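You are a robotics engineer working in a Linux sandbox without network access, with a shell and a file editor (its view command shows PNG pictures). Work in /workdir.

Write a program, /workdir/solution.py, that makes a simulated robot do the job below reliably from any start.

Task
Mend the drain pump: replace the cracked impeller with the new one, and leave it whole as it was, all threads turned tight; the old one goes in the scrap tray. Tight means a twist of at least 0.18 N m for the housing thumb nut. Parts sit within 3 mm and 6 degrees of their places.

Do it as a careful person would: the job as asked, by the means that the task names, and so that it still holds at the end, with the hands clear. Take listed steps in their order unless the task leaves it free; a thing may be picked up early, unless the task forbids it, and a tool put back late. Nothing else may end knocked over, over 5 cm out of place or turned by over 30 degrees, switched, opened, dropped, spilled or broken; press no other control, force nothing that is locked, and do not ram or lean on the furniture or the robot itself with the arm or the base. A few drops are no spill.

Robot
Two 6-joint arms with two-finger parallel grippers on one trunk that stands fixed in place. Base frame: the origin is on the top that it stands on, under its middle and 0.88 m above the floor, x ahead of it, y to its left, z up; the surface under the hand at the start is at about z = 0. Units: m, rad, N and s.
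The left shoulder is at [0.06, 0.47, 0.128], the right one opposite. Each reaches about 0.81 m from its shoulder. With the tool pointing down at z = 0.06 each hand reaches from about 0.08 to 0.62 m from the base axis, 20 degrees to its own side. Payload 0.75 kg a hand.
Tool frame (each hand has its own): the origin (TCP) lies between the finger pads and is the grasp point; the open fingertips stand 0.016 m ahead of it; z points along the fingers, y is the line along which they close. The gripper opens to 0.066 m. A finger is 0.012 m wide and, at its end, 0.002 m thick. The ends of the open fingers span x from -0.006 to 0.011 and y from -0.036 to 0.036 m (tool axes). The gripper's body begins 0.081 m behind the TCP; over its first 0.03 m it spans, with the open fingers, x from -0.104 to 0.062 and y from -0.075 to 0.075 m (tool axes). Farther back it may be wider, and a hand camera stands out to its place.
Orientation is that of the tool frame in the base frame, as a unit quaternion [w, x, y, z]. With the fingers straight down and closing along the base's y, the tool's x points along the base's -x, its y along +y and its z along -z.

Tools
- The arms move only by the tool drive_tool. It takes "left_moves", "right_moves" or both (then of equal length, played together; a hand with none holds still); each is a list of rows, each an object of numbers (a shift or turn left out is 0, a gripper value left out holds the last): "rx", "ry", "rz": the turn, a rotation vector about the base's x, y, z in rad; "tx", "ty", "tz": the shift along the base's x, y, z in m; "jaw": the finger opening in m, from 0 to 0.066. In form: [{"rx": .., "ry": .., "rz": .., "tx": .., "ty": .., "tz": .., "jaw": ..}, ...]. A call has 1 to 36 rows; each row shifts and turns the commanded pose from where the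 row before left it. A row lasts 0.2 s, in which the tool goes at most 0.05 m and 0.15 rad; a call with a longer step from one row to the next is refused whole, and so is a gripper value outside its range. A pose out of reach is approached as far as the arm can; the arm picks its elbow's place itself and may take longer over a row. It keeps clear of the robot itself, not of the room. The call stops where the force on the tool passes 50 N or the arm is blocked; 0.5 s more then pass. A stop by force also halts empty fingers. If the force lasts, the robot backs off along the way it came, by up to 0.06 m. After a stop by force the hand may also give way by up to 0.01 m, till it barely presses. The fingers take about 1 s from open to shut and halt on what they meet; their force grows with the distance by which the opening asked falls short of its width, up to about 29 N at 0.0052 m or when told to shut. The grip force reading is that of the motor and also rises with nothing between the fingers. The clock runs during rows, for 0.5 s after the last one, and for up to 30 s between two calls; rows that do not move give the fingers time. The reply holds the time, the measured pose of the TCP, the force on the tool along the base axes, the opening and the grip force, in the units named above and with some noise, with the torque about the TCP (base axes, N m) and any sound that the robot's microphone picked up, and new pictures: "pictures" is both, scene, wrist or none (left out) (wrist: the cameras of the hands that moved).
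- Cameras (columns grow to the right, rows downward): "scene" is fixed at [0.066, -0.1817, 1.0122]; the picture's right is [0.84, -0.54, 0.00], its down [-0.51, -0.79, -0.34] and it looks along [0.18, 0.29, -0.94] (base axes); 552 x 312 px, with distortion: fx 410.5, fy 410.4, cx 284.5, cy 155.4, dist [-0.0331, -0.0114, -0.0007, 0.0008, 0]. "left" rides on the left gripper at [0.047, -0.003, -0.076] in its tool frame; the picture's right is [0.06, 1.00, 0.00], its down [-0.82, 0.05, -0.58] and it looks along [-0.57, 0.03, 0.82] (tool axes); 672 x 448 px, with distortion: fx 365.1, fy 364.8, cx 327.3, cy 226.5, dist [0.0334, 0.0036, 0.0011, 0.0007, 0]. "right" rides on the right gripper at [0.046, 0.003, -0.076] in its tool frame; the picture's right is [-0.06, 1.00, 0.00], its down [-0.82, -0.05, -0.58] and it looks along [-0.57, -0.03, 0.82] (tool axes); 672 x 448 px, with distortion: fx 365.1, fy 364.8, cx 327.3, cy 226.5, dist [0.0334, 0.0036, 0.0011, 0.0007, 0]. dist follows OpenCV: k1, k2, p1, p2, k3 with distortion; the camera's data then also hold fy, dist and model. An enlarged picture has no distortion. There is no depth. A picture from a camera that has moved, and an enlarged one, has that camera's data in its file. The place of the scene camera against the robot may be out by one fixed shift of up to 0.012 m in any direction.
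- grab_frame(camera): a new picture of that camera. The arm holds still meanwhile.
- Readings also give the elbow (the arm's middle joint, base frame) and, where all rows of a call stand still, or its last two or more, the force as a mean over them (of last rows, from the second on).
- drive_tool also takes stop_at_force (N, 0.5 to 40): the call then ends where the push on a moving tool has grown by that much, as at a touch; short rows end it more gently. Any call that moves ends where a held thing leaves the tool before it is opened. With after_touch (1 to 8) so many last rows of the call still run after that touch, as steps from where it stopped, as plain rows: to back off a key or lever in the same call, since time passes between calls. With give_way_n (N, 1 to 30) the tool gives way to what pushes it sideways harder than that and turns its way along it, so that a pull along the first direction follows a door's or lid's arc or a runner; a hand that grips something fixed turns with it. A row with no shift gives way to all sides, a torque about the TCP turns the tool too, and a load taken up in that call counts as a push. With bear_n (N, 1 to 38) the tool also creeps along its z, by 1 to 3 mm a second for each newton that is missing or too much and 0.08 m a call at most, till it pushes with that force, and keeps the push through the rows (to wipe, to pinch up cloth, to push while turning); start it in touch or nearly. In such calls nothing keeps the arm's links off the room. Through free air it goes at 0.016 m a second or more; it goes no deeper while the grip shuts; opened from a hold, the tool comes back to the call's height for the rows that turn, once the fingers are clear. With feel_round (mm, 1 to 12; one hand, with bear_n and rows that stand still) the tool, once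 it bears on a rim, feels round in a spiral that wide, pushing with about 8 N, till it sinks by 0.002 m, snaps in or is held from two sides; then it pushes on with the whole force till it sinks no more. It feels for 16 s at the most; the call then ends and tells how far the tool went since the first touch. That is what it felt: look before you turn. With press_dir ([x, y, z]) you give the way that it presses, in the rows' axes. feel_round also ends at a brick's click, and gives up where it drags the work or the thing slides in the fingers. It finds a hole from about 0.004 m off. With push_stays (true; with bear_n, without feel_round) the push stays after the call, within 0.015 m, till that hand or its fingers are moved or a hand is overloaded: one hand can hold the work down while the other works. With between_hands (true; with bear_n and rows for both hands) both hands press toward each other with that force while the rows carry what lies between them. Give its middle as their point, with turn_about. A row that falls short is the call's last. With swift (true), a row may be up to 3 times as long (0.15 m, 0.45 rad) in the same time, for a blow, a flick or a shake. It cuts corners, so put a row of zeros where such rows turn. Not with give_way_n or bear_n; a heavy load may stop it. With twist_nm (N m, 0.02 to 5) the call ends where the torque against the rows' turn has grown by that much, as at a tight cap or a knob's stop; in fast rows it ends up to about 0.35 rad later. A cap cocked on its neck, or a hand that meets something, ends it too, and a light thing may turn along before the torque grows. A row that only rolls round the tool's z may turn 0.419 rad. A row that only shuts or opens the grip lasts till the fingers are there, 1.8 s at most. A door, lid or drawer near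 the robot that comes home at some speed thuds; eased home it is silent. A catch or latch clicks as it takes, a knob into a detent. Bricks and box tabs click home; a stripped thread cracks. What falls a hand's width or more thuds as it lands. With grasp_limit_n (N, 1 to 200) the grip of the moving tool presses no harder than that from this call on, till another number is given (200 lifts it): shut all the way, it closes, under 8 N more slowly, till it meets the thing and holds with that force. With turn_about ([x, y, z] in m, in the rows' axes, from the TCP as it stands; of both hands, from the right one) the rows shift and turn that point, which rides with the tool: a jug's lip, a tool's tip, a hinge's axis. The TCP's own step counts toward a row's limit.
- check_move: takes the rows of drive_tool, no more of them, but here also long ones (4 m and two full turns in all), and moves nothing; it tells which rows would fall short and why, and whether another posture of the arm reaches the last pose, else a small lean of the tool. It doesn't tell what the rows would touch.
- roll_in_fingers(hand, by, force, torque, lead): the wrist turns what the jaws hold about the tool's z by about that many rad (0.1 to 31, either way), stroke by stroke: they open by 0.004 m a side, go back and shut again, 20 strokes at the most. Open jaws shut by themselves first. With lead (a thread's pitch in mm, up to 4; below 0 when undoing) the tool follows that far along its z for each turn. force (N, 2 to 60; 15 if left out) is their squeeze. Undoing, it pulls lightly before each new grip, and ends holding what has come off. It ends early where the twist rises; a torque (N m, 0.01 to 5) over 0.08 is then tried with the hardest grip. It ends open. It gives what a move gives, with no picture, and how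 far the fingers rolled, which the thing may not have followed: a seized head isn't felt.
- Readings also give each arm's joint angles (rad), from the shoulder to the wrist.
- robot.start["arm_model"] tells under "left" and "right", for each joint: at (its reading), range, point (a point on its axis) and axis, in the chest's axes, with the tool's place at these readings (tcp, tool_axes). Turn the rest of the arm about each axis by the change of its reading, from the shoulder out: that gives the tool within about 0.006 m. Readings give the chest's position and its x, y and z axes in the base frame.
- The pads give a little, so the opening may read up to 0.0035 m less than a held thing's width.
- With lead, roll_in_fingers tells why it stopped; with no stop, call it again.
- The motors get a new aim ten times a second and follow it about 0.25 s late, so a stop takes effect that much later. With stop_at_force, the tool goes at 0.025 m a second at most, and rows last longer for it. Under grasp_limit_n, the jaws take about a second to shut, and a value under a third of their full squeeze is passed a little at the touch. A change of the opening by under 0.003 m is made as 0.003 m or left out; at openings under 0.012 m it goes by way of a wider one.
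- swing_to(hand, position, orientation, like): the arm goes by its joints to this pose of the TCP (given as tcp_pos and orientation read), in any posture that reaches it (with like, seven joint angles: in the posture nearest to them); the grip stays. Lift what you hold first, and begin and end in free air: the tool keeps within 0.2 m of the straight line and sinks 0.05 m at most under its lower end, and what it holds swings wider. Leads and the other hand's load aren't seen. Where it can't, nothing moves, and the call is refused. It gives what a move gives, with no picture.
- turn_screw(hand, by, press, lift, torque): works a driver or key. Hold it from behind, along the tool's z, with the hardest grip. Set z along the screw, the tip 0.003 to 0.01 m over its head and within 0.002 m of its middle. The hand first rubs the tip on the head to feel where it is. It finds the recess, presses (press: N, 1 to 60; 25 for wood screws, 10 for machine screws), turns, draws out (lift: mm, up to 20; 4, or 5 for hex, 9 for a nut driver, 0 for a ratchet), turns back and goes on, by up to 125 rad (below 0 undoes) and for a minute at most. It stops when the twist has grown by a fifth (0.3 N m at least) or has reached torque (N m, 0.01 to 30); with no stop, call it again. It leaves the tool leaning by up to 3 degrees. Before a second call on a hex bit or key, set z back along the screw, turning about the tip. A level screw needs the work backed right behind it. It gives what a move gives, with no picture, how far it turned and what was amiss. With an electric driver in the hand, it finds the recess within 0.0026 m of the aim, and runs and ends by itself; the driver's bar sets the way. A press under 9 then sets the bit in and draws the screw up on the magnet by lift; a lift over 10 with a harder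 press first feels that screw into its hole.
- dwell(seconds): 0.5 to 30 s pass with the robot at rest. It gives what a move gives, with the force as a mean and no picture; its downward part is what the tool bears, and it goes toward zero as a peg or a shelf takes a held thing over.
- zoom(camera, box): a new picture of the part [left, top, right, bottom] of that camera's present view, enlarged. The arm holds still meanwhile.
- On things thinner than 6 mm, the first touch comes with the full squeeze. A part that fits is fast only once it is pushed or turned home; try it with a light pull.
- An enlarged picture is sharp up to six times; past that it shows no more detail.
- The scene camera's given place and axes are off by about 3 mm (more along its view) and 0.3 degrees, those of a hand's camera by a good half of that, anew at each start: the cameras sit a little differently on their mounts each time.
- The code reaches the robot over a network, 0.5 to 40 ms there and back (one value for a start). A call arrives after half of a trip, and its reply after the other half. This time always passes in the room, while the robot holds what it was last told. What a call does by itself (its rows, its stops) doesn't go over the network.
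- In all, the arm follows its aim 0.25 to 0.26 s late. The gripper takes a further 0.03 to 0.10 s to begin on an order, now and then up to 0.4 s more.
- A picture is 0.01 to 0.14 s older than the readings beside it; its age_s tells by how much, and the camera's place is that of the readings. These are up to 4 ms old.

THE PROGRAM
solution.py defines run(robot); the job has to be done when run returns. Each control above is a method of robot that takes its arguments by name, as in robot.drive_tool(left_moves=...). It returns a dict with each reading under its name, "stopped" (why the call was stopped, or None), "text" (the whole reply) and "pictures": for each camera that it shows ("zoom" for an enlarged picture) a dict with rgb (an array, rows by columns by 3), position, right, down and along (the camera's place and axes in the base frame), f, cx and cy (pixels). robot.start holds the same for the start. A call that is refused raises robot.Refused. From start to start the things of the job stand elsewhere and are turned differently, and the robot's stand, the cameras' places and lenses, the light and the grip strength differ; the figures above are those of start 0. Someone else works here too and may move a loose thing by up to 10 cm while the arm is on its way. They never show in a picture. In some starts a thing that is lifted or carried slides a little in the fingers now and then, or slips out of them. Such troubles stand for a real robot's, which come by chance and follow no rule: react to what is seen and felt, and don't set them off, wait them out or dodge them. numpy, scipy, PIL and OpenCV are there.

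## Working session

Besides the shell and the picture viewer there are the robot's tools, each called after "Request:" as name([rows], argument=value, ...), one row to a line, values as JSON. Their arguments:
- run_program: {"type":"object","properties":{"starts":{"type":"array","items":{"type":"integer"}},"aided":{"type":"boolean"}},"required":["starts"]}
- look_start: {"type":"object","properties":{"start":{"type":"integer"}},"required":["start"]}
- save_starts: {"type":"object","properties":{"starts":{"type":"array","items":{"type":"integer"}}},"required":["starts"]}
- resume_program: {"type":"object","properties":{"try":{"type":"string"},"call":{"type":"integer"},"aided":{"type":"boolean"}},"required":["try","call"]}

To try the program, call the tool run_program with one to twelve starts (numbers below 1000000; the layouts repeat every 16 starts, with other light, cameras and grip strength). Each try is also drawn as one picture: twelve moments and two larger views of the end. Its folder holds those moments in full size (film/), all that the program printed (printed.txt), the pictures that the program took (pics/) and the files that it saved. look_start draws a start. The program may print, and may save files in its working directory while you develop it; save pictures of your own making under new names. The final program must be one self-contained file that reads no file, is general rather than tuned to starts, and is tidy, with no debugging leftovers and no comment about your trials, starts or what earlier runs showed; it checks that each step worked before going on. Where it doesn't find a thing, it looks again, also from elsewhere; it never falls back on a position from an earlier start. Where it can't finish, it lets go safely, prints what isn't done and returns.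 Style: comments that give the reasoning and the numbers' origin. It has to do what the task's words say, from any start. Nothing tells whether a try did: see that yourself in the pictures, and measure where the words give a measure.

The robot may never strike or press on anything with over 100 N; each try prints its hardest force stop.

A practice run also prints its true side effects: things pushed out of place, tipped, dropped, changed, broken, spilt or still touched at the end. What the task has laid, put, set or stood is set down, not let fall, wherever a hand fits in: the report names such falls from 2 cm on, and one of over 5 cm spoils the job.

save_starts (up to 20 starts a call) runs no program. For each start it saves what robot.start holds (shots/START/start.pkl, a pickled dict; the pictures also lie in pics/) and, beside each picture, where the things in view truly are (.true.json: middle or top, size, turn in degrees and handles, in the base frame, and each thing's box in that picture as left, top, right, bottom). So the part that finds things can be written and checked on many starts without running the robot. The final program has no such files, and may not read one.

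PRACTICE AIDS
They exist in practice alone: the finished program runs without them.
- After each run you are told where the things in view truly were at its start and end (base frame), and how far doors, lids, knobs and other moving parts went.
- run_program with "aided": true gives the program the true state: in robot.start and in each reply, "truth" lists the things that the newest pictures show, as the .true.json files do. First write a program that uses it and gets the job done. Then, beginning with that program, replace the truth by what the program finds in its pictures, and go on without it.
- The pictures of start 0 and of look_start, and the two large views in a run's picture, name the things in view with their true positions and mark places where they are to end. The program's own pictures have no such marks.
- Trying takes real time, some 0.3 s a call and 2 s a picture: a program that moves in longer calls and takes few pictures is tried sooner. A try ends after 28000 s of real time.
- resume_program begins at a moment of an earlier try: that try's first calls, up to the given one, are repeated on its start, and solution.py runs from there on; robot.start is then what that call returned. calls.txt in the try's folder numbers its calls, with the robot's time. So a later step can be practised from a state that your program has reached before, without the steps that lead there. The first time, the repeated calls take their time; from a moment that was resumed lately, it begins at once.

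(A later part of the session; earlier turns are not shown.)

```bash
cd /workdir && cat src/f_job.py | head -420
```

```text
# ------------------------------------------------------------------------------------------ job

# Points all over the lower side of a hand, in the tool frame: half open fingers; camera, body and wrist.
HAND = np.vstack([
    *(np.linspace(finger[0], finger[3:], 8).reshape(-1, 3) for hull in FINGER_HULLS
      for finger in on_fingers(hull, 0.04)),
    *on_fingers(FINGER_HULLS[1], 0.04),
    *(np.mgrid[x0:x1:20, -y:y + 1:25, z:z + 1].reshape(3, -1).T * MM
      for x0, x1, y, z in ((30, 71, 25, -66), (-100, 61, 75, -81), (-40, 41, 25, -140), (-40, 41, 25, -200)))])
BODY = HAND[HAND[:, 2] < -0.06]
# With its fingertips on the bench, a hand would touch it at a lean of 42 degrees, or of 59 toward its camera.
LEAN_OUT, LEAN_IN = 35 * DEG, -52 * DEG
# A nut is turned up to TIGHT (N m). Slippery pads may not get that far; ENOUGH is the 0.18 asked
# for, with a margin of more than twice the error of its measurement.
TIGHT, ENOUGH = 0.28, 0.235
FIRM, LIGHT = 15 * MM, 22.2 * MM  # openings that squeeze a nut with about 27 N and 12 N
FREE = 4.5 * MM  # a nut that stands higher over its seat is off its thread, which ends at 5.9 mm
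NEAR = 2 * MM  # from here down a nut is turned by feel, as the gap seen can be out by 1 mm
# Where to try a part on its pin: twice as seen, then in rings as wide apart as its play allows.
SEEK = [(radius * MM * np.cos(angle), radius * MM * np.sin(angle))
        for radius, count in ((0, 2), (1.1, 6), (2.2, 10)) for angle in np.arange(count) * 2 * np.pi / count]


class Repair(Bench):
    """The steps of the job. Each checks its result, and raises Setback if it has to be done again."""

    # Choosing how to hold a part

    def crowding(self, thing, points):
        """How far these points come within 20 mm of a thing."""
        model, points = MOTOR if thing is self.pump else thing.model, apply(inv(thing.pose), points)
        return max(0.02 - min(prism.heights(points).max(1).min() for prism in model if prism.solid), 0)

    def effort(self, arm, part, hand):
        """How awkward a pose of the hand is: far out or in, turned far, or close to other things."""
        crowding = max(self.crowding(thing, apply(hand, HAND)) for thing in (self.pump, self.tray, *self.parts)
                       if thing is not part and (thing is self.housing or not thing.fitted))
        outward = heading(hand[:3, 3] - arm.pivots[1])
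        body = apply(hand, BODY)
        low = (body[body[:, 2] < self.board + 0.06, :2] - CELLS[0, 0]) / CELL
        cluttered = ~self.bare[tuple(np.clip(low, 0, np.subtract(self.bare.shape, 1)).astype(int).T)]
        return (10 * max(abs(arm.stretch(hand) - 0.36) - 0.12, 0) + 100 * crowding
                + 0.2 * abs(wrapped(heading(-hand[:, 0]) - outward)) + 0.1 * cluttered.sum())

    def plan(self, part, goals):
        """The best arm to take a part to one of these poses and the hand's pose at either end, or None."""
        def best_hand(arm, lean, places):
            hands = []
            for T in places:
                if self.on_pump(part, T):
                    hand = self.pump_hand(arm, part, T, lean)
                    hands.append((10 * max(arm.stretch(hand) - 0.48, 0), hand))
                else:
                    spread = 180 if part.period < np.pi else 0
                    for yaw in range(-spread, spread + 1, 20):
                        hand = T @ hand_at((0, 0, part.tips), (part.facing or 0) + yaw * DEG, lean)
                        hands.append((self.effort(arm, part, hand), hand))
            return next((entry for entry in sorted(hands, key=lambda entry: entry[0])
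                         if arm.reaches(entry[1]) and arm.reaches(shift(z=0.04) @ entry[1])),
                        (np.inf, None))

        plans = []
        dislike = 30 if part is self.housing else 2  # a leaning hand hardly sees past the housing
        for arm, lean in itertools.product(self.arms, np.array([0, -15, 15, -30, 30]) * DEG):
            (cost, grasp), (more, hand) = (best_hand(arm, lean, p) for p in ([part.pose], goals))
            plans.append((cost + more + dislike * abs(lean), arm, grasp, hand))
        cost, *plan = min(plans, key=lambda entry: entry[0])
        return plan if cost < np.inf else None

    def plan_turn(self, part, spots):
        """Like plan, for a toppled part: the hand takes it leaning one way, and sets it down leaning the other."""
        waist = apply(part.pose, part.waist * UP)
        floor = apply(part.pose, part.corners)[:, 2].min()
        yaws = heading(part.pose[:, 2]) + np.arange(12 if tilt(part.pose) > 165 * DEG else 1) * 30 * DEG
        grasps = []
        for arm, yaw, lean in itertools.product(self.arms, yaws, LEAN_OUT - np.arange(5) * 15 * DEG):
            grasp = hand_at(waist, yaw, lean) @ shift(z=5 * MM)
            grasp = shift(z=max(floor + 5.5 * MM - apply(grasp, TIPS)[2], 0)) @ grasp  # their corners are lower
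            if arm.reaches(grasp):
                cost = self.effort(arm, part, grasp) + 100 * self.crowding(part, apply(grasp, BODY))
                grasps.append((cost - 2 * lean, arm, grasp))
        for _, arm, grasp in sorted(grasps, key=lambda entry: entry[0]):
            hold = inv(grasp) @ part.pose
            hands = [T @ turn(z=yaw * DEG) @ part.grounded(hand_at(0 * UP, 0, LEAN_IN) @ hold) @ inv(hold)
                     for T in spots for yaw in range(0, 360, 20)]
            hands = [hand for hand in hands if arm.reaches(shift(z=-0.02) @ hand)]
            if hands:
                return arm, grasp, min(hands, key=lambda hand: self.effort(arm, part, hand))

    def nearer_arm(self, part):
        """The arm that works better at a part's seat. For a nut, the one on its side is favoured."""
        return min(self.arms, key=lambda arm: arm.stretch(self.pump_hand(arm, part, self.pump.pose @ part.seat))
                   - 0.06 * arm.side * np.sign(part.seat[1, 3]))

    def free_spots(self, part, near):
        """Poses near a point at which a part can be put down, with bare, even bench all round it."""
        rotation = self.pump.pose[:3, :3]
        corners = 20 + (part.corners @ rotation.T / CELL).round().astype(np.int32)[:, [1, 0]]
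        footprint = cv2.fillConvexPoly(np.zeros((41, 41), np.uint8), cv2.convexHull(corners), 1)
        # 0.1 m inside the border, a part is still within sight and reach after it has been moved.
        distance = np.pad(norm(CELLS - near, axis=2)[20:-20, 20:-20], 20, constant_values=np.inf)
        for count, _ in enumerate(self.look_round(near)):
            room = cv2.distanceTransform(np.pad(self.bare, 1).astype(np.uint8), cv2.DIST_L2, 5)[1:-1, 1:-1] * CELL
            for thing in (self.pump, self.tray, *self.parts):
                room = np.minimum(room, norm(CELLS - thing.pose[:2, 3], axis=2) - thing.radius - 0.02)
            spare = cv2.erode(room, footprint)
            good = (spare > 5 * MM) & (distance < 0.15 + 0.02 * count)
            spots = []
            for spot in CELLS[good][np.argsort((0.3 * distance - np.minimum(spare, 0.04))[good])]:
                if len(spots) < 3 and all(norm(spot - other) > 0.05 for other in spots):
                    spots.append(spot)
            if count > 0 and spots:
                return [pose(rotation, (*spot, self.board)) for spot in spots]
        raise GiveUp(f"there is no room to put the {part.name} aside")

    # Handling

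    def track(self, arm, part):
        """Measure where a loose part is now."""
        if not any(self.recognise(arm, part, [part.pose], span) for span in (8 * MM, 40 * MM)):
            part.lost = True
            raise Setback(f"the {part.name} is not where it was")

    def approach(self, arm, part, grasp):
        """Bring the open fingers round a part, steering by sight."""
        lever = grasp[:3, 3] - apply(part.pose, part.tips * UP)

        def aim(back):
            if part.fitted:
                self.sight_pump(arm)
            else:
                self.track(arm, part)
            return pose(grasp[:3, :3], apply(part.pose, part.tips * UP) + lever) @ shift(z=-back)

        self.travel(arm, grasp @ shift(z=-0.04), part.width + 18 * MM)
        arm.steer(lambda: aim(0.025), 3 * MM)
        arm.steer(lambda: aim(0), MM)

    def sight_held(self, arm):
        """Measure how the part sits in the fingers; it may slide in them at any time."""
        part = arm.held
        if not any(self.recognise(arm, part, [arm.pose @ arm.hold], span) for span in (4 * MM, 15 * MM)):
            raise Setback(f"the {part.name} is not clearly seen in the fingers")
        arm.hold = inv(arm.pose) @ part.pose

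    def pick_up(self, part, plan):
        """Lift a part as planned. Returns the arm, and the hand's pose at the end of the way."""
        if not plan:
            raise GiveUp(f"no hand can carry the {part.name} from where it is")
        arm, grasp, hand = plan
        self.approach(arm, part, grasp)
        arm.grip(part)
        arm.rest = arm.pose
        if not arm.pull(30 * MM if part.model is IMPELLER else 10 * MM):  # an impeller takes up to 20 N
            raise Setback(f"the {part.name} does not come off")
        if part is self.old and part.fitted:  # the motor stands loose, so see that it has stayed
            error = arm.error
            self.sight_pump(arm)
            if arm.off(arm.rest)[2] > -12 * MM:
                arm.error = error
                raise Setback(f"the motor rises with the {part.name}")
        if part.fitted:
            part.fitted, arm.rest = False, hand
        return arm, hand

    def fetch(self, part, goal):
        """Pick up a part for its goal. If it has strayed to the far side, bring it between the arms first."""
        self.stand_up(part)
        plan = self.plan(part, [goal])
        if not plan and not part.fitted:
            self.put_aside(part, np.array([0.33, 0.0]))
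            plan = self.plan(part, [goal])
        return self.pick_up(part, plan)

    def put_aside(self, part, near):
        self.stand_up(part)
        arm, arm.rest = self.pick_up(part, self.plan(part, self.free_spots(part, near)))
        self.set_down(arm)
        self.track(arm, part)

    def stand_up(self, part):
        """Right a toppled part, by up to 87 degrees at a time. It tips over the rest of the way by itself."""
        for _ in range(4):
            if part.toppled:
                beside = self.pump.pose[:2, 3] + (0.1, 0.24 * np.sign(part.pose[1, 3]))
                arm, arm.rest = self.pick_up(part, self.plan_turn(part, self.free_spots(part, beside)))
                self.set_down(arm)
                self.find_again(part)
        if part.toppled:
            raise Setback(f"the {part.name} does not stand up")

    def set_down(self, arm):
        """Set the held part down by touch: it may meet the tray's floor, the board or the table."""
        if norm(arm.off(arm.rest)[:3]) > 20 * MM:
            self.travel(arm, shift(z=20 * MM) @ arm.rest)
        if not arm.lower(shift(z=-30 * MM) @ arm.rest):
            raise Setback(f"the {arm.held.name} meets no ground")
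        arm.release()
        arm.go(arm.pose @ shift(z=-0.05))

    def let_go(self):
        """Empty the hand safely after a step has gone wrong."""
        if self.busy.held:
            self.set_down(self.busy)
        else:
            self.busy.release()

    # Turning the nuts

    def reach_nut(self, nut):
        """Bring the fingers of the nearer hand round a nut on its stud."""
        arm = self.nearer_arm(nut)
        self.approach(arm, nut, self.pump_hand(arm, nut, nut.pose))
        return arm

    def gap(self, arm, nut):
        """Centre the hand on a nut's stud, and measure how high the nut stands over its seat."""
        def aim():  # at this height, the fingertips have hold of the knurl all along the thread
            self.sight_pump(arm)
            return self.pump.pose @ hand_at((0, nut.seat[1, 3], 15.5 * MM), nut.facing) @ shift(x=MM)

        arm.steer(aim, 1.3 * MM)
        self.track(arm, nut)
        seat = self.pump.pose @ nut.seat
        nut.pose = upright(pose(nut.pose[:3, :3], (*seat[:2, 3], nut.pose[2, 3])))
        return nut.pose[2, 3] - seat[2, 3]

    def spin(self, arm, nut, way):
        """Run a nut up its thread to the end (way 1) or down to near its seat (-1). Returns its gap.

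        The fingers can swing 21 degrees each way without touching the housing, so eight strokes
        make about 0.9 turns, or mm. Two such rounds without headway mark the end. Going down, the
        grip is light, so that it slips on a nut that jams.
        """
        gaps = [self.gap(arm, nut)]
        swing = 21 * DEG * way * np.sign(arm.axes[5, 2])
        while len(gaps) < 3 or np.ptp(gaps[-3:]) > 0.6 * MM:
            if way < 0 and gaps[-1] < NEAR or len(gaps) > 16:
                break
            rows, middle = arm.slack(), arm.command[5]
            for _ in range(8):
                rows += arm.roll_to(middle - swing) + [{"jaw": FIRM if way > 0 else LIGHT}]
                rows += arm.roll_to(middle + swing) + [{}, {"jaw": nut.width + 8 * MM}]
            arm.drive(rows + arm.roll_to(middle))
            gaps.append(self.gap(arm, nut))
        return gaps[-1]

    def torque_stroke(self, arm, nut):
        """One firm stroke in steps, up to TIGHT at most. Returns the highest torque that the nut took.

        On its seat a nut takes 0.014 N m more with each degree, so the steps then get short. The
        torque read is the motor's, so what a step takes with open fingers is subtracted.
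        """
        way, middle = -np.sign(arm.axes[5, 2]) * DEG, arm.command[5]
        angle, torques = -18, [0.0, 0.0]
        arm.drive(arm.roll_to(middle - 21 * way) + [{}] + arm.roll_to(middle + angle * way) + [{}])
        idle = abs(arm.mean_twist())
        arm.drive([{"jaw": FIRM}])
        while angle < 21 and np.mean(torques[-2:]) < TIGHT:
            angle = min(angle + (10 if angle > -18 and torques[-1] < 0.09 else 2), 21)
            arm.drive(arm.roll_to(middle + angle * way))
            torques.append(arm.twist - idle)  # read at once: it fades as the pads creep
        arm.drive([{"jaw": nut.width + 8 * MM}] + arm.roll_to(middle))
        return np.convolve(torques, [0.5, 0.5]).max()

    # The steps

    def survey(self, _):
        """See that all is at hand before anything is taken apart."""
        self.find_pump()
        self.find(self.tray, apply(self.pump.pose, (0, -0.2, 0)))
        self.find(self.new, apply(self.pump.pose, (0.05, 0.15, 0)))

    def take_off(self, part):
        """Take a nut or the housing off the pump, and put it aside."""
        if part.fitted and part in self.nuts and self.spin(self.reach_nut(part), part, 1) < FREE:
            raise Setback(f"the {part.name} does not come loose")
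        # The nuts go beside the pump, which leaves the larger room farther out for the housing.
        ahead = 0.15 if part is self.housing else 0.0
        self.put_aside(part, self.pump.pose[:2, 3] + (ahead, 0.26 * self.nearer_arm(part).side))

    def scrap(self, part):
        """Lay a part in the middle of the tray."""
        tray = self.tray
        self.find(tray, tray.pose[:3, 3])
        place = upright(tray.pose) @ shift(z=4 * MM)
        arm, hand = self.fetch(part, place)
        self.travel(arm, hand @ shift(x=0.03, z=-0.1))  # from here, the tray's whole rim is in view
        if not self.recognise(arm, tray, [tray.pose], 0.02):
            self.find(tray, tray.pose[:3, 3])
        arm.rest = shift(*(tray.pose - place)[:2, 3]) @ hand
        self.set_down(arm)
        if not self.in_tray(arm, part):
            part.lost = True
            raise Setback(f"the {part.name} is not in the tray")

    def in_tray(self, arm, part):
        return self.recognise(arm, part, [upright(self.tray.pose) @ shift(z=4 * MM)], 25 * MM)

    def keep_scrapped(self, part):
        """Make sure at the end that a scrapped part is still in the tray."""
        if not self.in_tray(self.find(self.tray, self.tray.pose[:3, 3]), part):
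            self.find_again(part)
            self.scrap(part)

    def put_on(self, part):
        """Lower a part over its pin, or pins, until it is home or, if a nut, at its thread."""
        part.fitted = False  # even if it has fallen on its pin, it is fitted anew
        seat, is_nut = self.pump.pose @ part.seat, part in self.nuts
        pin = (SHAFT_TOP if part is self.new else STUD_TOP) - part.seat[2, 3]
        arm, hand = self.fetch(part, seat)
        if part is self.housing:
            arm.error = arm.error_at_pump
        self.sight_held(arm)
        yaw = heading((inv(seat) @ hand @ arm.hold)[:, 0])
        seat = seat @ turn(z=yaw - wrapped(yaw, part.period))

        def over(height, x=0.0, y=0.0):
            return shift(x, y, height) @ seat @ inv(arm.hold)

        def aim(*place):
            self.sight_pump(arm)
            return over(*place)

        def height():
            self.sight_held(arm)
            return -arm.off(aim(0))[2]

        self.travel(arm, over(pin + 25 * MM))
        arm.steer(lambda: aim(pin + 15 * MM), 3 * MM)
        self.sight_held(arm)
        arm.sounds = ""
        for x, y in SEEK:
            arm.steer(lambda: aim(pin + 4 * MM, x, y), (0.8 if is_nut else 0.4) * MM)
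            arm.lower(over(pin - 6 * MM, x, y), WRIST_AND_LIFT)
            gap = height()
            if gap < pin - (1.4 if is_nut else 3.5) * MM:  # a nut sinks by 3.3 mm only
                break
            arm.go(over(pin + 5 * MM), touching=True)
        else:
            raise Setback(f"the {part.name} does not go on")
        if not is_nut:
            arm.lower(over(-4 * MM))
            if part is self.new and height() < 4.5 * MM:  # its last 2 mm take up to 28 N
                for depth in np.arange(8, 44, 4) * MM:
                    if "snap" not in arm.sounds and arm.push < 38:
                        arm.go(over(-depth), touching=True)
            arm.drive(arm.slack())
            gap = height()
            if gap > (1.3 if part is self.new and "snap" not in arm.sounds else 4.5) * MM:
                raise Setback(f"the {part.name} stands {gap / MM:.1f} mm over its seat")
        arm.release()
        part.fitted, part.pose = True, shift(z=gap) @ seat
        arm.go(arm.pose @ shift(z=-0.03))

    def fasten(self, nut):
        """Put a nut on its stud, run it down and turn it tight."""
        if not nut.fitted:
            self.put_on(nut)
        arm = self.reach_nut(nut)
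        gap = self.spin(arm, nut, -1)
        if gap > FREE:  # it has not caught the thread, and has to be set on anew
            self.take_off(nut)
        if gap > NEAR:
            raise Setback(f"the {nut.name} does not run down its thread")
        torques = [0.0]
        while min(torques[-2:]) < ENOUGH:  # the second stroke confirms the first, with a new grip
            if len(torques) > 40:  # four turns
                raise Setback(f"the {nut.name} does not get tight")
            if len(torques) % 7 == 0:
                self.gap(arm, nut)
            torques.append(self.torque_stroke(arm, nut))
        print(f"The {nut.name} is down to {self.gap(arm, nut) / MM:.1f} mm and took {torques[-1]:.2f} N m.")

    def attempt(self, step, part):
        """Do a step. After a setback, empty the hand, find what has gone astray, and start it over."""
        trouble = None
        for _ in range(10):
            try:
                if trouble:
                    self.let_go()
                for thing in (self.pump, part):
                    if thing.lost:
                        self.find_again(thing)
                return step(part)
            except Setback as setback:
                trouble = str(setback)
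                print(f"Setback: {trouble}.")
        raise GiveUp(trouble)

    def steps(self):
        """The job, as a list of what to do to which part, and how to say so."""
        return [(self.survey, self.pump, "look over"),
                *((self.take_off, part, "take off") for part in (*self.nuts, self.housing)),
                (self.scrap, self.old, "scrap"),
                *((self.put_on, part, "put on") for part in (self.new, self.housing)),
                *((self.fasten, nut, "fasten") for nut in self.nuts),
                (self.keep_scrapped, self.old, "check the tray for")]


def run(robot):
    job = Repair(robot)
    to_do = job.steps()
    try:
        while to_do:
            job.attempt(*to_do[0][:2])
            to_do.pop(0)
        print("The pump is mended.")
    except (GiveUp, robot.Refused) as why:
        print(f"Given up: {why}. Not done:", "; ".join(f"{verb} the {part.name}" for _, part, verb in to_do))
    for _ in range(3):
        try:
            job.let_go()
            return job.withdraw(job.busy)
        except (Setback, robot.Refused) as why:
            print(f"The hand is not yet clear: {why}.")
```

```bash
cd /workdir && cat src/e_bench.py
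```

```text
# ---------------------------------------------------------------------------------------- bench

TIPS = np.array([3, 0, 16.3]) * MM  # the middle of the fingers' ends in the tool frame
CELL, FAR = 5 * MM, 0.55
CELLS = np.stack(np.mgrid[0.10:FAR:CELL, -0.44:0.52:CELL], -1)  # the bench within the arms' reach


def hand_at(point, yaw=0.0, lean=0.0):
    """The hand's pose with the fingertips at a point and the camera looking toward yaw."""
    return shift(*point) @ turn(z=yaw) @ turn(y=lean) @ DOWN @ shift(*-TIPS)


def wrapped(angle, period=2 * np.pi):
    return (angle + period / 2) % period - period / 2


class Thing:
    """A thing of the job, which looks the same after each turn by period.

    Its model fits nearly as well after the motion likeness, if there is one. faces tells the ways in
    which it can lie, by what then points up: degrees from its z axis, and round that from its x axis.
    doubts are the turns by which a pose that is seen from afar may be out.
    """

    period, likeness, faces, doubts = 360 * DEG, None, [(0, 0)], []

    def __init__(self, name, model, **traits):
        self.name, self.model = name, model
        self.corners = np.vstack([prism.hull for prism in model])
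        self.radius = norm(self.corners[:, :2], axis=1).max()
        self.pose = None  # where it was last seen
        self.fitted = self.lost = False  # whether it is on the pump; whether it has left its pose
        vars(self).update(traits)

    @property
    def toppled(self):
        return self.pose is not None and tilt(self.pose) > 50 * DEG

    def middle(self, T):
        return apply(T, (self.corners.min(0) + self.corners.max(0)) / 2)

    def turns(self, grain, period):
        """Turns through one period, in steps that move its rim by about grain."""
        count = int(np.ceil(period * self.radius / grain))
        return [turn(z=wrapped(period * k / count, period)) for k in range(count)]

    def grounded(self, T):
        """The pose, shifted so that the thing touches the plane z = 0 with its middle over the origin."""
        return shift(*-self.middle(T)[:2], -apply(T, self.corners)[:, 2].min()) @ T

    def attitudes(self, faces, grain):
        """All the ways in which it can lie at the origin on these faces."""
        return [spin @ self.grounded(turn(y=-down * DEG) @ turn(z=-around * DEG)) for down, around in faces
                for spin in self.turns(grain, 2 * np.pi if down % 180 else self.period)]


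class Part(Thing):
    """A part of the pump, with a seat in the pump's frame. Its faces are those of its convex hull.

    Standing, it is gripped with the fingertips so high over its underside (tips), and at the pump the
    hand looks toward facing. Toppled, it is gripped across its axis at the height waist. widths are
    the openings read in these two grips.
    """

    facing = None
    # A small part may hang over the board's edge, tilted by up to 30 degrees.
    doubts = [turn(0.45 * np.cos(angle), 0.45 * np.sin(angle)) for angle in np.arange(8) * 45 * DEG]

    @property
    def width(self):
        return self.widths[int(self.toppled)]


class Nut(Part):
    period, likeness, faces = 20 * DEG, shift(z=18 * MM) @ turn(x=np.pi), [(0, 0), (90, 0), (180, 0)]
    tips, waist, widths = 6 * MM, 9 * MM, (24 * MM, 24 * MM)
    # From afar, one that stands on its edge looks much like one that lies flat.
    doubts = Part.doubts + [turn(z=angle) @ shift(-9 * MM, 0, 13 * MM) @ turn(y=90 * DEG)
                            for angle in np.arange(36) * 10 * DEG]


class Impeller(Part):
    period, faces = 60 * DEG, [(0, 0), (92, 30), (138, 0), (180, 0)]
    seat, tips, waist, widths = shift(z=7 * MM), 16 * MM, 4 * MM, (12 * MM, 40.5 * MM)


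class Housing(Part):
    likeness, doubts = turn(z=np.pi), [turn(z=angle * DEG) for angle in range(60, 360, 60)]
    faces = [(0, 0), (90, 158), (90, 202), (120, 135), (120, 180), (120, 225), (121, 310), (127, 76), (180, 0)]
    seat, tips, waist, widths = np.eye(4), 42 * MM, 53 * MM, (31 * MM, 31 * MM)
    facing = 18 * DEG  # so that both ears and, past them, two opposite corners of the plate are in view


class Bench:
    """The two arms, and what they have seen of the things on the bench."""

    def __init__(self, robot):
        self.arms = self.left, self.right = Arm(robot, "left"), Arm(robot, "right")
        self.busy = self.right  # the arm that is over the bench
        # The fingers pass between a nut and the housing only while they close along the pump's x;
        # from the outer side, the camera has the whole pump in view.
        self.nuts = [Nut(f"{name} thumb nut", NUT, fitted=True, seat=shift(0, side * STUD_Y, 7 * MM),
                         facing=-side * 90 * DEG) for name, side in (("left", 1), ("right", -1))]
        self.housing = Housing("housing", HOUSING, fitted=True)
        self.old, self.new = Impeller("cracked impeller", IMPELLER, fitted=True), Impeller("new impeller", IMPELLER)
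        self.parts = [*self.nuts, self.housing, self.old, self.new]
        self.pump = Thing("pump", self.pump_model(), likeness=turn(z=np.pi))
        self.tray = Thing("scrap tray", TRAY, period=180 * DEG)
        self.board = 0.008  # the height of the work board, to 0.01 m until the pump is found
        self.bare = np.zeros(CELLS.shape[:2], bool)

    def pump_model(self):
        """The pump as it stands. Nuts and impellers turn, so they only hide what is behind them."""
        model = MOTOR + HOUSING * self.housing.fitted
        return model + [cylinder(part.radius / MM + 0.5, 0, 21, "").placed(part.seat)
                        for part in self.parts if part.fitted and part is not self.housing]

    def on_pump(self, part, T):
        """Whether a part at this pose is on its pin, high or low."""
        local = inv(self.pump.pose @ part.seat) @ T
        return norm(local[:2, 3]) < 5 * MM and abs(local[2, 3]) < 20 * MM

    def pump_hand(self, arm, part, T, lean=0.0):
        facing = -arm.side * 90 * DEG if part.facing is None else part.facing
        return hand_at(T[:3, 3] + part.tips * UP, heading(self.pump.pose[:, 0]) + facing, lean)

    # Moving about

    def rise(self, arm):
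        """Go straight up to where the hand and its load clear the pump, which is 0.144 m high."""
        missing = self.board + 0.19 - arm.pose[2, 3]
        if missing > 0.07:  # far out, the arm has to draw in as it rises; not so near the bench
            arm.go(shift(z=0.05) @ arm.pose)
            missing = self.board + 0.19 - arm.pose[2, 3]
        if missing > 5 * MM:
            arm.go(shift(z=missing) @ arm.pose)

    def withdraw(self, arm):
        self.rise(arm)
        arm.go(hand_at((0.27, 0.38 * arm.side, 0.22)))

    def travel(self, arm, target, jaw=None):
        """Go to a pose over the top of all things, once the other arm has made way."""
        if self.busy is not arm:
            self.withdraw(self.busy)
            self.busy = arm
        way = between(arm.pose, target)
        if norm(way[:2]) > 15 * MM or norm(way[3:]) > 25 * DEG:
            self.rise(arm)
            if target[2, 3] < self.board + 0.18:
                arm.go(shift(z=self.board + 0.19 - target[2, 3]) @ target, jaw=jaw)
        arm.go(target, jaw=jaw)

    # Looking

    def sight_pump(self, arm):
        """Learn the hand's true pose from how it sees the pump.

        From close by, the open pump shows too little to tell the hand's tilt well, so that starts from
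        what the closed one told. Past a held housing, only the plate's corners show.
        """
        springs, span = ANY_POSE, 25 * MM
        if arm.held is self.housing:
            springs, span = SAME_PLANE, 10 * MM
        elif not self.housing.fitted:
            springs, arm.error[3:5] = NEAR_TILT, arm.error_at_pump[3:5]
        view, model = arm.look(), self.pump_model()
        for prism in arm.held.model if arm.held else []:
            view.cover(apply(arm.pose @ arm.hold, prism.hull))
        guesses = [self.pump.pose @ turn(z=yaw * DEG) for yaw in range(-6, 7, 2)]
        guesses = [T for _, T in search(view, model, guesses, span, MM)[:2]]
        score, T = fit(view, model, [self.pump.pose] + guesses, springs)
        if score < GOOD_FIT:
            self.pump.lost = True
            raise Setback("the pump is not clearly seen")
        arm.is_at(self.pump.pose @ inv(T) @ arm.pose)
        if self.housing.fitted:
            arm.error_at_pump = arm.error

    def recognise(self, arm, part, guesses, span, strict=False):
        """Look closely for a part within span of the guessed poses, and note its pose if it is there."""
        view = arm.look(part.middle(guesses[0]), 3 * (part.radius + span))
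        grain = part.radius / 25
        guesses = [T @ spin for T in guesses for spin in part.turns(3 * grain, part.period)
                   if abs(heading(spin[:, 0])) < 31 * DEG]
        guesses = [T for _, T in search(view, part.model, guesses, span, grain)[:6]]
        score, T = fit(view, part.model, guesses) if guesses else (0, None)
        if score < GOOD_FIT or abs((T - guesses[0])[2, 3]) > 0.04:  # or a likeness of another size
            return False
        if strict and part.likeness is not None:
            T = max(T, fit(view, part.model, [T @ part.likeness])[1],
                    key=lambda U: votes(view, part.model, U)[0].sum())
        vote, across = votes(view, part.model, T)
        # A sliver of outline fits almost anywhere; but the hand that takes a toppled part may see no more.
        if abs(vote).mean() < 0.35 and (part.lost or not part.toppled):
            return False
        # One long edge can back half of an outline, so a new find needs a majority in each direction.
        if strict and np.linalg.eigvalsh(across.T * vote @ across).min() < 0:
            return False
        part.pose, part.lost = T, False
        return True

    def look_round(self, near):
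        """Yield an arm and its view from each of the places that overlook the bench, nearest first."""
        places = [(0.12, 0.06), (0.13, 0.20), (0.18, 0.33), (0.13, -0.12), (0.16, -0.27),
                  (0.29, 0.08), (0.29, 0.20), (0.30, 0.33), (0.28, -0.08), (0.28, -0.24)]
        # The clear part of a view, between the fingers, lies about 0.1 m ahead of the hand.
        for x, y in sorted(places, key=lambda place: norm(near[:2] - place - (0.1, 0))):
            arm = self.left if y > 0 else self.right
            self.travel(arm, hand_at((x, y, 0.26)), WIDE_OPEN)
            view = arm.look()
            seen, plain = view.plain(view.pixels(np.insert(CELLS, 2, self.board, axis=2)))
            self.bare[seen] = plain[seen]
            yield arm, view

    def candidates(self, view, part, faces):
        """For the four places in a view that look most like a part, the likeliest poses of it there."""
        grain, even = max(part.radius / 20, MM), part is not self.pump
        # Over 8 cm, the outline changes little.
        anchors = [shift(x, y, self.board) for x, y in CELLS[8::16, 8::16].reshape(-1, 2)]
        if part.lost and part in self.parts:  # it may have fallen on the motor's plate
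            anchors += [self.pump.pose @ shift(y=y) for y in (-0.03, 0.03)]
        anchors = [T for T in anchors if (abs(view.pixels(T[:3, 3]) / view.size - 0.5) < 0.65).all()]
        guesses = [T @ attitude for attitude in part.attitudes(faces, 5 * grain) for T in anchors]
        found = search(view, part.model, guesses, 45 * MM, grain, even)[:20 + 20 * len(faces)]
        guesses = [moved(T, np.r_[np.zeros(5), k * grain / part.radius]) for _, T in found for k in (-1.7, 0, 1.7)]
        places = []
        for _, T in search(view, part.model, guesses, 10 * MM, grain / 2, even):
            near = [poses for poses in places if norm((T - poses[0])[:2, 3]) < 1.3 * part.radius]
            if not near and T[0, 3] < FAR:
                places.append([T])
            elif near and all(norm(between(T, U)[3:]) > 10 * DEG for U in near[0]):
                near[0].append(T)
        return [poses[:2 + 4 * len(faces)] for poses in places[:4]]

    def confirm(self, arm, part):
        """Whether what was just seen is neither a like thing that is known, nor a picture on the leaflet.

        A picture stands nearer or farther than its size suggests, so it shifts as the hand moves.
        """
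        x, y, _ = place = part.pose[:3, 3]
        lookout, part.lost = arm.pose, True
        alike = [self.pump] if part is self.tray else [
            twin for twin in self.parts if twin.model is part.model and twin is not part]
        if x > FAR or any(norm((other.pose[:3, 3] - place)[:2]) < 1.3 * part.radius for other in alike):
            return False
        self.travel(arm, hand_at((min(x - 0.04, 0.44), y, self.board + 0.18)))
        if not self.recognise(arm, part, [part.pose], 20 * MM, strict=True):
            self.travel(arm, lookout)
        return not part.lost

    def find(self, part, near):
        """Search the bench for a thing, twice if need be. Returns the arm that then has it in view."""
        for any_face in (part.lost, True):
            for arm, view in self.look_round(np.asarray(near)):
                for faces in (part.faces[:1], part.faces[1:] * any_face):
                    for poses in self.candidates(view, part, faces):
                        guesses = poses + [poses[0] @ R for R in part.doubts]
                        if self.recognise(arm, part, guesses, 15 * MM) and self.confirm(arm, part):
                            return arm
        raise GiveUp(f"the {part.name} is nowhere to be seen")

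    def find_again(self, part):
        """Find a thing that has been moved or dropped. A part may have stayed on its pin."""
        before, arm, part.lost = part.pose, self.busy, True
        if part is self.pump:
            part.model = self.pump_model()
            self.find(part, before[:3, 3])
            # The bare motor looks the same end for end, so take the lesser of the two turns.
            yaw = wrapped(heading(part.pose[:, 0]) - heading(before[:, 0]), np.pi)
            part.pose = moved(before, np.r_[(part.pose - before)[:2, 3], 0, 0, 0, yaw])
            for other in self.parts:
                if other.fitted and other.pose is not None:
                    other.pose = part.pose @ inv(before) @ other.pose
            return
        seat = self.pump.pose @ part.seat
        if norm((before - seat)[:2, 3]) < 0.03:
            self.travel(arm, shift(z=0.05) @ self.pump_hand(arm, part, seat), WIDE_OPEN)
            self.recognise(arm, part, [shift(z=z * MM) @ seat for z in (0, 8, 16)], 15 * MM)
        part.fitted = not part.lost and self.on_pump(part, part.pose)
        if part.lost:
            self.find(part, before[:3, 3])

    def find_pump(self):
        """Place the pump in the base frame, from two sightings 0.17 m apart.

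        The hand's read position is good to a few millimetres, its read orientation is not. So the
        pump's heading is taken from the line between the two positions.
        """
        self.find(self.pump, near=(0.2, 0.05))
        self.pump.pose = upright(self.pump.pose)
        seen, read = [], []
        for point, yaw in (((-0.09, -0.03, 0.12), 20 * DEG), ((0, 0.11, 0.12), -90 * DEG)):
            self.travel(self.left, self.pump.pose @ hand_at(point, yaw))
            self.sight_pump(self.left)
            hand = inv(self.pump.pose) @ self.left.pose
            seen.append(hand[:3, 3])
            read.append(self.left.reading[:3, 3])
        yaw = heading(read[1] - read[0]) - heading(seen[1] - seen[0])
        self.pump.pose = shift(*np.mean(read, 0)) @ turn(z=yaw) @ shift(*-np.mean(seen, 0))
        self.left.is_at(self.pump.pose @ hand)
        self.board = self.pump.pose[2, 3] - BOARD_DROP
        self.travel(self.right, self.pump.pose @ hand_at((-0.02, -0.12, 0.12), 80 * DEG))
        self.sight_pump(self.right)
        for part in self.parts:
            if part.fitted:
                part.pose = self.pump.pose @ part.seat
```

```bash
cd /workdir && cat src/b_shapes.py src/c_vision.py
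```

```text
# --------------------------------------------------------------------------------------- shapes

class Prism:
    """A prism over an anticlockwise polygon, given in mm. A shape model is a list of prisms.

    show names the edges that can be seen in pictures: t(op), b(ottom), s(ides), or r(idges), which
    are sides that show however blunt they are. A solid prism is convex and hides what lies behind it.
    With rounding, it is the core of a body that is so much larger all round and whose edges show
    only against the background.
    """

    def __init__(self, corners, z0, z1, show="tbs", solid=True, rounding=0.0):
        ring = np.c_[corners, np.zeros(len(corners))] * MM
        low, high = z0 * MM * UP, z1 * MM * UP
        faces = unit(np.cross(np.roll(ring, -1, 0) - ring, UP))
        samples = []
        for a, b, face, last in zip(ring, np.roll(ring, -1, 0), faces, np.roll(faces, 1, 0)):
            edges = {"t": (a + high, b + high, UP), "b": (a + low, b + low, -UP),
                     "s": (a + low, a + high, last), "r": (a + low, a + high, last)}
            for start, end, other in (edges[kind] for kind in show):
                count = int(np.ceil(norm(end - start) / (2 * MM)))
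                sharp = show == "r" or not rounding and face @ other < 0.5
                samples += [np.r_[start + (end - start) * (k + 0.5) / count, unit(end - start),
                                  face, other, sharp] for k in range(count)]
        samples = np.array(samples).reshape(-1, 13)
        self.points, self.sharp, self.rounding = samples[:, :3], samples[:, 12] > 0, rounding * MM
        self.vectors = samples[:, 3:12].reshape(-1, 3, 3)  # along the edge; its two faces' normals
        self.solid = solid
        ring = ring[::max(1, len(ring) // 16)]  # 16 sides are enough for hiding things
        self.hull = np.vstack([ring + low, ring + high])
        self.normals = np.vstack([unit(np.cross(np.roll(ring, -1, 0) - ring, UP)), -UP, UP])
        self.anchors = np.vstack([ring, low, high])

    def placed(self, T):
        other = copy.copy(self)
        other.points, other.hull, other.anchors = (
            apply(T, p) for p in (self.points, self.hull, self.anchors))
        other.vectors, other.normals = (v @ T[:3, :3].T for v in (self.vectors, self.normals))
        return other

    def edges(self, eye):
        """Points on the edges that face the eye, and the edges' directions there."""
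        sight = eye - self.points
        facing = (np.einsum("ijk,ik->ij", self.vectors[:, 1:], sight) > 0).sum(1)
        seen = (facing == 1) | (facing == 2) & self.sharp
        points, vectors = self.points[seen], self.vectors[seen]
        if self.rounding:
            out = unit(np.cross(sight[seen], vectors[:, 0]))
            side = np.sign((out * vectors[:, 1:].sum(1)).sum(1, keepdims=True))
            points = points + self.rounding * side * out
        return points, vectors[:, 0]

    def heights(self, points):
        """How far each point lies outside each face."""
        return points @ self.normals.T - (self.normals * self.anchors).sum(1)

    def hides(self, points, eye):
        """Which of the points' lines of sight pass more than 0.3 mm deep through this prism."""
        room = -self.heights(points) - 0.3 * MM
        rate = (eye - points) @ self.normals.T + 1e-15
        crossing = room / rate
        return np.where(rate < 0, crossing, 0).max(1) < np.where(rate > 0, crossing, 1).min(1)


def cylinder(radius, z0, z1, show="tbs", solid=True):
    angles = np.linspace(0, 2 * np.pi, max(16, int(3.2 * radius)), endpoint=False)
    return Prism(radius * np.c_[np.cos(angles), np.sin(angles)], z0, z1, show, solid)


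def box(x0, x1, y0, y1, z0, z1, show="tbs", solid=True, rounding=0.0):
    r = rounding
    corners = [(x0 + r, y0 + r), (x1 - r, y0 + r), (x1 - r, y1 - r), (x0 + r, y1 - r)]
    return Prism(corners, z0 + r, z1 - r, show, solid, rounding)


def rounded(x, y, radius):
    """The corners of a rectangle that reaches to x and y each way and is rounded off."""
    angles = np.arange(11.25, 360, 22.5) * DEG
    circle = np.c_[np.cos(angles), np.sin(angles)]
    return radius * circle + np.sign(circle) * (x - radius, y - radius)


def knurl(degrees, radii, show):
    """A thumb nut's rim of 18 teeth, each with corners at these angles and radii."""
    angles = (20 * np.arange(18)[:, None] + degrees).ravel() * DEG
    return Prism(np.tile(radii, 18)[:, None] * np.c_[np.cos(angles), np.sin(angles)], 4, 14, show, solid=False)


def placed(T, model):
    return [prism.placed(T) for prism in model]


def outline(model, T, eye, thin=1):
    """The visible edge points of a model at pose T (each thin-th), with the edges' directions."""
    eye = apply(inv(T), eye)
    points, along = (np.vstack(x)[::thin] for x in zip(*(prism.edges(eye) for prism in model)))
    for prism in model:
        if prism.solid:
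            seen = ~prism.hides(points, eye)
            points, along = points[seen], along[seen]
    return apply(T, points), along @ T[:3, :3].T


# The sizes are measured from close pictures of the parts. The pump's frame has its origin where the
# shaft meets the top of the motor's plate; the studs lie along y and the outlet points along -x.
# Each loose part has its origin in the middle of its underside.
BOARD_DROP, TABLE_DROP = 82 * MM, 94 * MM  # from the plate down to the work board and to the table
STUD_Y, STUD_TOP, SHAFT_TOP = 47 * MM, 17 * MM, 21.5 * MM
MOTOR = [
    box(-55, 55, -75, 75, -82, -64, "ts", rounding=2),  # foot
    box(-26, 54, -34, 34, -68, -25, ""),  # core and coil
    box(-38, 38, -58, 58, -7, 0, rounding=2),  # plate
    cylinder(26.3, 0, 3.4, "t"), cylinder(26.9, 0, 2.4, "t"),  # boss and its sealing ring
    cylinder(2.9, 7, 20.5, "ts"), cylinder(5.5, 5, 7),  # shaft and its washer
    Prism([(-29, -34), (-29, -26.7), (-36.4, -30.3)], 0, 0, "t", solid=False),  # painted arrow
    *(cylinder(2.9, 0, 15.8).placed(shift(y=y)) for y in (STUD_Y, -STUD_Y)),
]
HOUSING = [
    cylinder(31, 0, 35.6), cylinder(27, 0, 30, "b", solid=False),  # body and its mouth
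    box(-10, 10, -57, -26.5, 0, 6.8), box(-10, 10, 26.5, 57, 0, 6.8),  # ears, with their holes
    *(cylinder(3.6, 0, 6.8, solid=False, show="tb").placed(shift(y=y)) for y in (STUD_Y, -STUD_Y)),
    cylinder(16, 35.6, 54, "bs"), cylinder(16.9, 55, 57, "s"),  # neck and its bead
    cylinder(16, 50, 61.8, "t"), cylinder(13, 50, 61.8, "t", solid=False),  # its rim
    box(-26, -10, -29, -10, 9, 29, ""),  # root of the outlet
    *placed(shift(0, -18.6 * MM, 19 * MM) @ turn(y=-np.pi / 2),  # outlet
            [cylinder(10, 30, 63, "s"), cylinder(10, 0, 71.6, "t"),
             cylinder(7.5, 60, 71.6, "t", solid=False)]),
]
NUT = [knurl([-7, -3, 3, 7], [12.05, 13.25, 13.25, 12.05], "tb"), cylinder(12.2, 4, 14, ""),
       knurl([-3, 3], [13.25, 13.25], "r"),  # the crests of its teeth
       cylinder(7.1, 0.3, 4, "bs"), cylinder(3.36, 0.3, 14, "tb", solid=False)]  # collar and hole
IMPELLER = [cylinder(21.1, 0, 1.3), cylinder(2.7, 0, 15, "b", solid=False),  # disc and bore
            cylinder(6.55, 1.3, 22.4, "ts"),  # hub and six vanes
            *(box(5, 20.6, -0.96, 0.96, 1.3, 11.7, "ts").placed(turn(z=(30 + 60 * k) * DEG))
              for k in range(6))]
TRAY = [Prism(rounded(50, 60, 10), 23, 25, "t"), Prism(rounded(47.3, 57.3, 7.3), 4, 25, "t", False),
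        Prism(rounded(47.5, 57.5, 8), 2, 20, "b", False, rounding=2)]
# --------------------------------------------------------------------------------------- vision

GOOD_FIT = 0.52  # a right fit finds edges under 0.65 to 0.95 of an outline, a wrong one under 0.4
# Springs that tie a fit's three shifts and three turns to the guess, in square pixels per m or rad squared.
# NEAR_TILT makes a degree weigh as much as ten edge points that are a pixel off.
ANY_POSE, NEAR_TILT, SAME_PLANE = np.array([[0] * 6, [0, 0, 0, 3e4, 3e4, 0], [0, 0, 1e12, 1e10, 1e10, 0]])


class View:
    """A picture without distortion, with the pose T of its camera and a mask of usable pixels."""

    def __init__(self, picture):
        self.f = np.array([picture["f"], picture.get("fy", picture["f"])])
        self.middle = np.array([picture["cx"], picture["cy"]])
        rgb = np.ascontiguousarray(picture["rgb"])
        if picture.get("dist") is not None:
            K = np.vstack([np.c_[np.diag(self.f), self.middle], UP])
            maps = cv2.initUndistortRectifyMap(K, np.array(picture["dist"], float), None, K,
                                               rgb.shape[1::-1], cv2.CV_32FC1)
            rgb = cv2.remap(rgb, *maps, cv2.INTER_CUBIC, borderMode=cv2.BORDER_REPLICATE)
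        axes = np.array([picture["right"], picture["down"], picture["along"]]).T
        self.T = pose(Rotation.from_matrix(axes).as_matrix(), picture["position"])
        self.size = np.array(rgb.shape[1::-1])
        # The square root gives edges in the shade about the weight of those in the light.
        self.image = cv2.GaussianBlur(16 * np.sqrt(rgb.astype(np.float32) + 4), (0, 0), 0.7)
        self.mask = np.zeros(rgb.shape[:2], np.uint8)
        self.mask[8:-8, 14:-14] = 1  # undistorting smears the border
        self.responses = {}

    def pixels(self, points):
        local = (np.asarray(points) - self.T[:3, 3]) @ self.T[:3, :3]
        return local[..., :2] / np.maximum(local[..., 2:], 5 * MM) * self.f + self.middle

    def scale(self, point):
        """Pixels per metre at this point."""
        return self.f[0] / max((point - self.T[:3, 3]) @ self.T[:3, 2], 0.02)

    def at_height(self, pixel, z):
        ray = self.T[:3, :3] @ np.r_[(pixel - self.middle) / self.f, 1]
        return self.T[:3, 3] + ray * (z - self.T[2, 3]) / ray[2]

    def usable(self, pixels):
        column, row = np.clip(pixels, 0, self.size - 1).astype(int).T
        return self.mask[row, column] > 0

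    def plain(self, pixels):
        """For each pixel, whether all round it is in view, and whether no edge runs there.

        Grain and soft shadows change a picture by less than 10 within 7 pixels.
        """
        smooth = cv2.GaussianBlur(self.image, (0, 0), 1.5)
        contrast = cv2.morphologyEx(smooth, cv2.MORPH_GRADIENT, np.ones((7, 7))).max(2)
        column, row = np.clip(pixels, 0, self.size - 1).astype(int).transpose(2, 0, 1)
        return cv2.erode(self.mask, np.ones((15, 15)))[row, column] > 0, contrast[row, column] < 10

    def cover(self, points):
        """Leave out the convex body with these corners, and 4 pixels round it."""
        hull = cv2.convexHull(self.pixels(points).round().astype(np.int32))
        cv2.fillPoly(self.mask, [hull], 0)
        cv2.polylines(self.mask, [hull], True, 0, 8)
        self.responses = {}

    def across(self, points, along):
        """The pixels of edge points, and the directions across the edges in the picture."""
        pixels = self.pixels(points)
        tangent = unit(self.pixels(points + 0.1 * MM * along) - pixels)
        return pixels, tangent[:, ::-1] * [-1, 1]

    def trace(self, model, T, cell, thin=1):
        """Like across, for a model's outline; also gives each direction as one of 8.

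        Points that fall into one cell count once, or a ring that is seen edge-on would outweigh all else.
        """
        pixels, across = self.across(*outline(model, T, self.T[:3, 3], thin))
        direction = (heading(across.T) * 8 / np.pi).round().astype(int) % 8
        cells = pixels // (cell * self.scale(T[:3, 3]))
        _, kept = np.unique(cells @ [8, 1e6] + direction, return_index=True)
        return pixels[kept], across[kept], direction[kept]

    def nearest_edges(self, pixels, across, span):
        """For each pixel, the offset of the best edge within span, and its strength (0: none)."""
        offsets = np.arange(-span - 1, span + 1.1, 0.5)
        lines = pixels[:, None] + offsets[:, None] * across[:, None]
        profile = 0
        for side in (-1.5, 0, 1.5):  # three lines side by side even out the grain
            x, y = (lines + side * across[:, None, ::-1] * [1, -1]).astype(np.float32).T
            profile = profile + cv2.remap(self.image, x.T, y.T, cv2.INTER_LINEAR,
                                          borderMode=cv2.BORDER_REPLICATE) / 3
        slope = np.sqrt(((profile[:, 2:] - profile[:, :-2]) ** 2).mean(2))
        before, here, after, offsets = slope[:, :-2], slope[:, 1:-1], slope[:, 2:], offsets[2:-2]
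        peak = (here > before) & (here >= after) & (here > 2)  # grain stays under 2 a pixel
        merit = peak * np.sqrt(here) * np.exp(-(offsets / span) ** 2)
        best = np.arange(len(pixels)), merit.argmax(1)
        a, b, c = before[best], here[best], after[best]
        vertex = np.clip(0.5 * (a - c) / (a - 2 * b + c - 1e-9), -0.5, 0.5)
        return offsets[best[1]] + 0.5 * vertex, b * peak[best]

    def response(self, shrink):
        """How clearly an edge runs across each of 8 directions, in a picture so many times smaller."""
        if not self.responses:
            smooth = cv2.GaussianBlur(self.image, (0, 0), 0.7)
            dx, dy = (cv2.Sobel(smooth, -1, k, 1 - k, scale=1 / 8) for k in (1, 0))
            slopes = np.array([np.sqrt(((dx * np.cos(a) + dy * np.sin(a)) ** 2).mean(2))
                               for a in np.arange(8) * np.pi / 8], np.float32)
            slopes /= slopes.max(0) + 4  # so that strong edges do not drown faint ones
            self.responses[0] = (slopes - np.roll(slopes, 4, 0)) * self.mask
        if shrink not in self.responses:
            self.responses[shrink] = np.array([cv2.GaussianBlur(r, (0, 0), shrink)[::shrink, ::shrink]
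                                               for r in self.responses[0]])
        return self.responses[shrink]


def search(view, model, guesses, span, grain, even=False):
    """Slide each guessed pose by up to span, at its height, to where its outline meets most edges.

    grain is how far the outline may lie off the edges. With even, all directions count about alike, so
    that one long edge does not pass for half of an outline. Returns (merit, pose) pairs, best first.
    """
    found = []
    for T in guesses:
        scale = view.scale(T[:3, 3])
        shrink = max(1, round(grain * scale))
        reach = int(np.ceil(span * scale / shrink))
        pixels, _, direction = view.trace(model, T, min(3 * grain, 4 * MM), thin=2)
        seen = (abs(pixels - view.size / 2) < view.size / 2 + reach * shrink).all(1)
        if seen.sum() < 20:
            continue
        column, row = (pixels[seen] / shrink).round().astype(int).T + reach + 1
        direction = direction[seen]
        padded = np.pad(view.response(shrink), [(0, 0)] + [(2 * reach + 1, 2 * reach + 2)] * 2)
        windows = np.lib.stride_tricks.sliding_window_view(padded, (2 * reach + 1,) * 2, (1, 2))
        weights = 1 / (1 + 30 * even * np.bincount(direction)[direction] / len(direction))
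        merit = np.tensordot(weights / weights.sum() * seen.mean(), windows[direction, row, column], 1)
        slide = (np.array(np.unravel_index(merit.argmax(), merit.shape))[::-1] - reach) * shrink
        place = view.at_height(view.pixels(T[:3, 3]) + slide, T[2, 3])
        found.append((merit.max() * np.hypot(1.5, shrink), pose(T[:3, :3], place)))
    return sorted(found, key=lambda entry: -entry[0])


def refine(view, model, T, spans, springs, anchor):
    """Pull a model's outline onto the nearest edges by robust Gauss-Newton steps."""
    damping = np.diag(springs + ([1e3] * 3 + [10] * 3))
    for span in spans:
        points, along = outline(model, T, view.T[:3, 3])
        pixels, across = view.across(points, along)
        seen = view.usable(pixels)
        if seen.sum() < 7 * (springs == 0).sum():
            return 0.0, T
        local, pixels, across = apply(inv(T), points[seen]), pixels[seen], across[seen]
        offset, strength = view.nearest_edges(pixels, across, span)
        edges = pixels + offset[:, None] * across
        rates = np.array([((view.pixels(points[seen] + 1e-6 * axis) - pixels) * across).sum(1)
                          for axis in np.eye(3)]).T / 1e-6
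        J = np.c_[rates, np.cross(points[seen] - T[:3, 3], rates)]
        for _ in range(5):
            miss = ((edges - view.pixels(apply(T, local))) * across).sum(1)
            weighted = J.T * (strength / (strength + 6) / (1 + (4 * miss / span) ** 2))
            T = moved(T, np.linalg.solve(weighted @ J + damping, weighted @ miss + springs * between(T, anchor)))
    return np.mean((abs(miss) < 1) & (strength > 0)), T


def fit(view, model, guesses, springs=ANY_POSE):
    """The best fit near the guessed poses: the share of the outline that lies on edges, and the pose."""
    fits = [refine(view, model, T, (8, 6, 4, 3, 2, 2), springs, guesses[0]) for T in guesses]
    for a, b, c in (1, 1, 1), (-1, -1, 1), (1, -1, -1), (-1, 1, -1):
        # An outline can catch on a neighbouring edge, so shake it by 1% in depth and 1.5 degrees.
        T = max(fits, key=lambda entry: entry[0])[1]
        shake = np.r_[0.01 * c * (T[:3, 3] - view.T[:3, 3]), 0.02 * a, 0.02 * b, 0]
        fits.append(refine(view, model, moved(T, shake), (6, 4, 3, 2, 2), springs, guesses[0]))
    return max(fits, key=lambda entry: entry[0])


def votes(view, model, T):
    """Each outline point's vote on a pose (1 on an edge, -1 off it, 0 out of view), and its direction."""
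    pixels, across, _ = view.trace(model, T, 2 * MM)
    offset, strength = view.nearest_edges(pixels, across, 2)
    return view.usable(pixels) * np.where((abs(offset) < 1) & (strength > 0), 1, -1), across


# One finger in the tool frame with the grip shut (mm): three of its edges, and its corners.
FINGER_EDGES = MM * np.array([[(-0.6, 0, 16.3), (-17.3, 4.6, -30)],
                              [(-0.6, -0.1, 16.3), (9.1, -0.1, 16.3)],
                              [(9.1, 2.5, 16.3), (18.6, 21.8, -30)]])
FINGER_HULLS = [MM * np.array(corners) for corners in (
    [(-0.6, 0, 16.3), (9.1, 0, 16.3), (9.1, 2.5, 16.3), (22.7, 30, -50), (-33.5, 9, -75)],
    [(22.7, 30, -50), (30, 60, -60), (-30, 60, -75), (-33.5, 9, -75)])]


def on_fingers(points, opening):
    """These points of the finger model, on each of the two fingers."""
    return [(points + [0, opening / 2, 0]) * [1, side, 1] for side in (1, -1)]


def find_mount(view, mount, opening):
    """Correct a camera's pose on its hand, which is up to 4 mm off, by where it sees the fingers."""
    ends = np.vstack(on_fingers(FINGER_EDGES, opening))
    points = np.linspace(ends[:, 0], ends[:, 1], 18)[1:-1].reshape(-1, 3)
    along = np.tile(unit(ends[:, 1] - ends[:, 0]), (16, 1))

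    def seen_after(step):
        view.T = moved(mount, step)
        return view.across(points, along)

    def misses(step, edges, across):
        return np.r_[((edges - seen_after(step)[0]) * across).sum(1), 300 * step]

    grid = itertools.product(*(np.linspace(-4 * MM, 4 * MM, count) for count in (9, 11, 5)))
    step = max((np.r_[offset, 0, 0, 0] for offset in grid),
               key=lambda s: np.minimum(view.nearest_edges(*seen_after(s), 2)[1], 25).mean())
    for span in (8, 4, 2):
        pixels, across = seen_after(step)
        offset, strength = view.nearest_edges(pixels, across, span)
        found = pixels + offset[:, None] * across, across * (strength > 6)[:, None]
        step = least_squares(misses, step, args=found, loss="soft_l1", f_scale=0.5, x_scale=MM).x
    return moved(mount, step)
```

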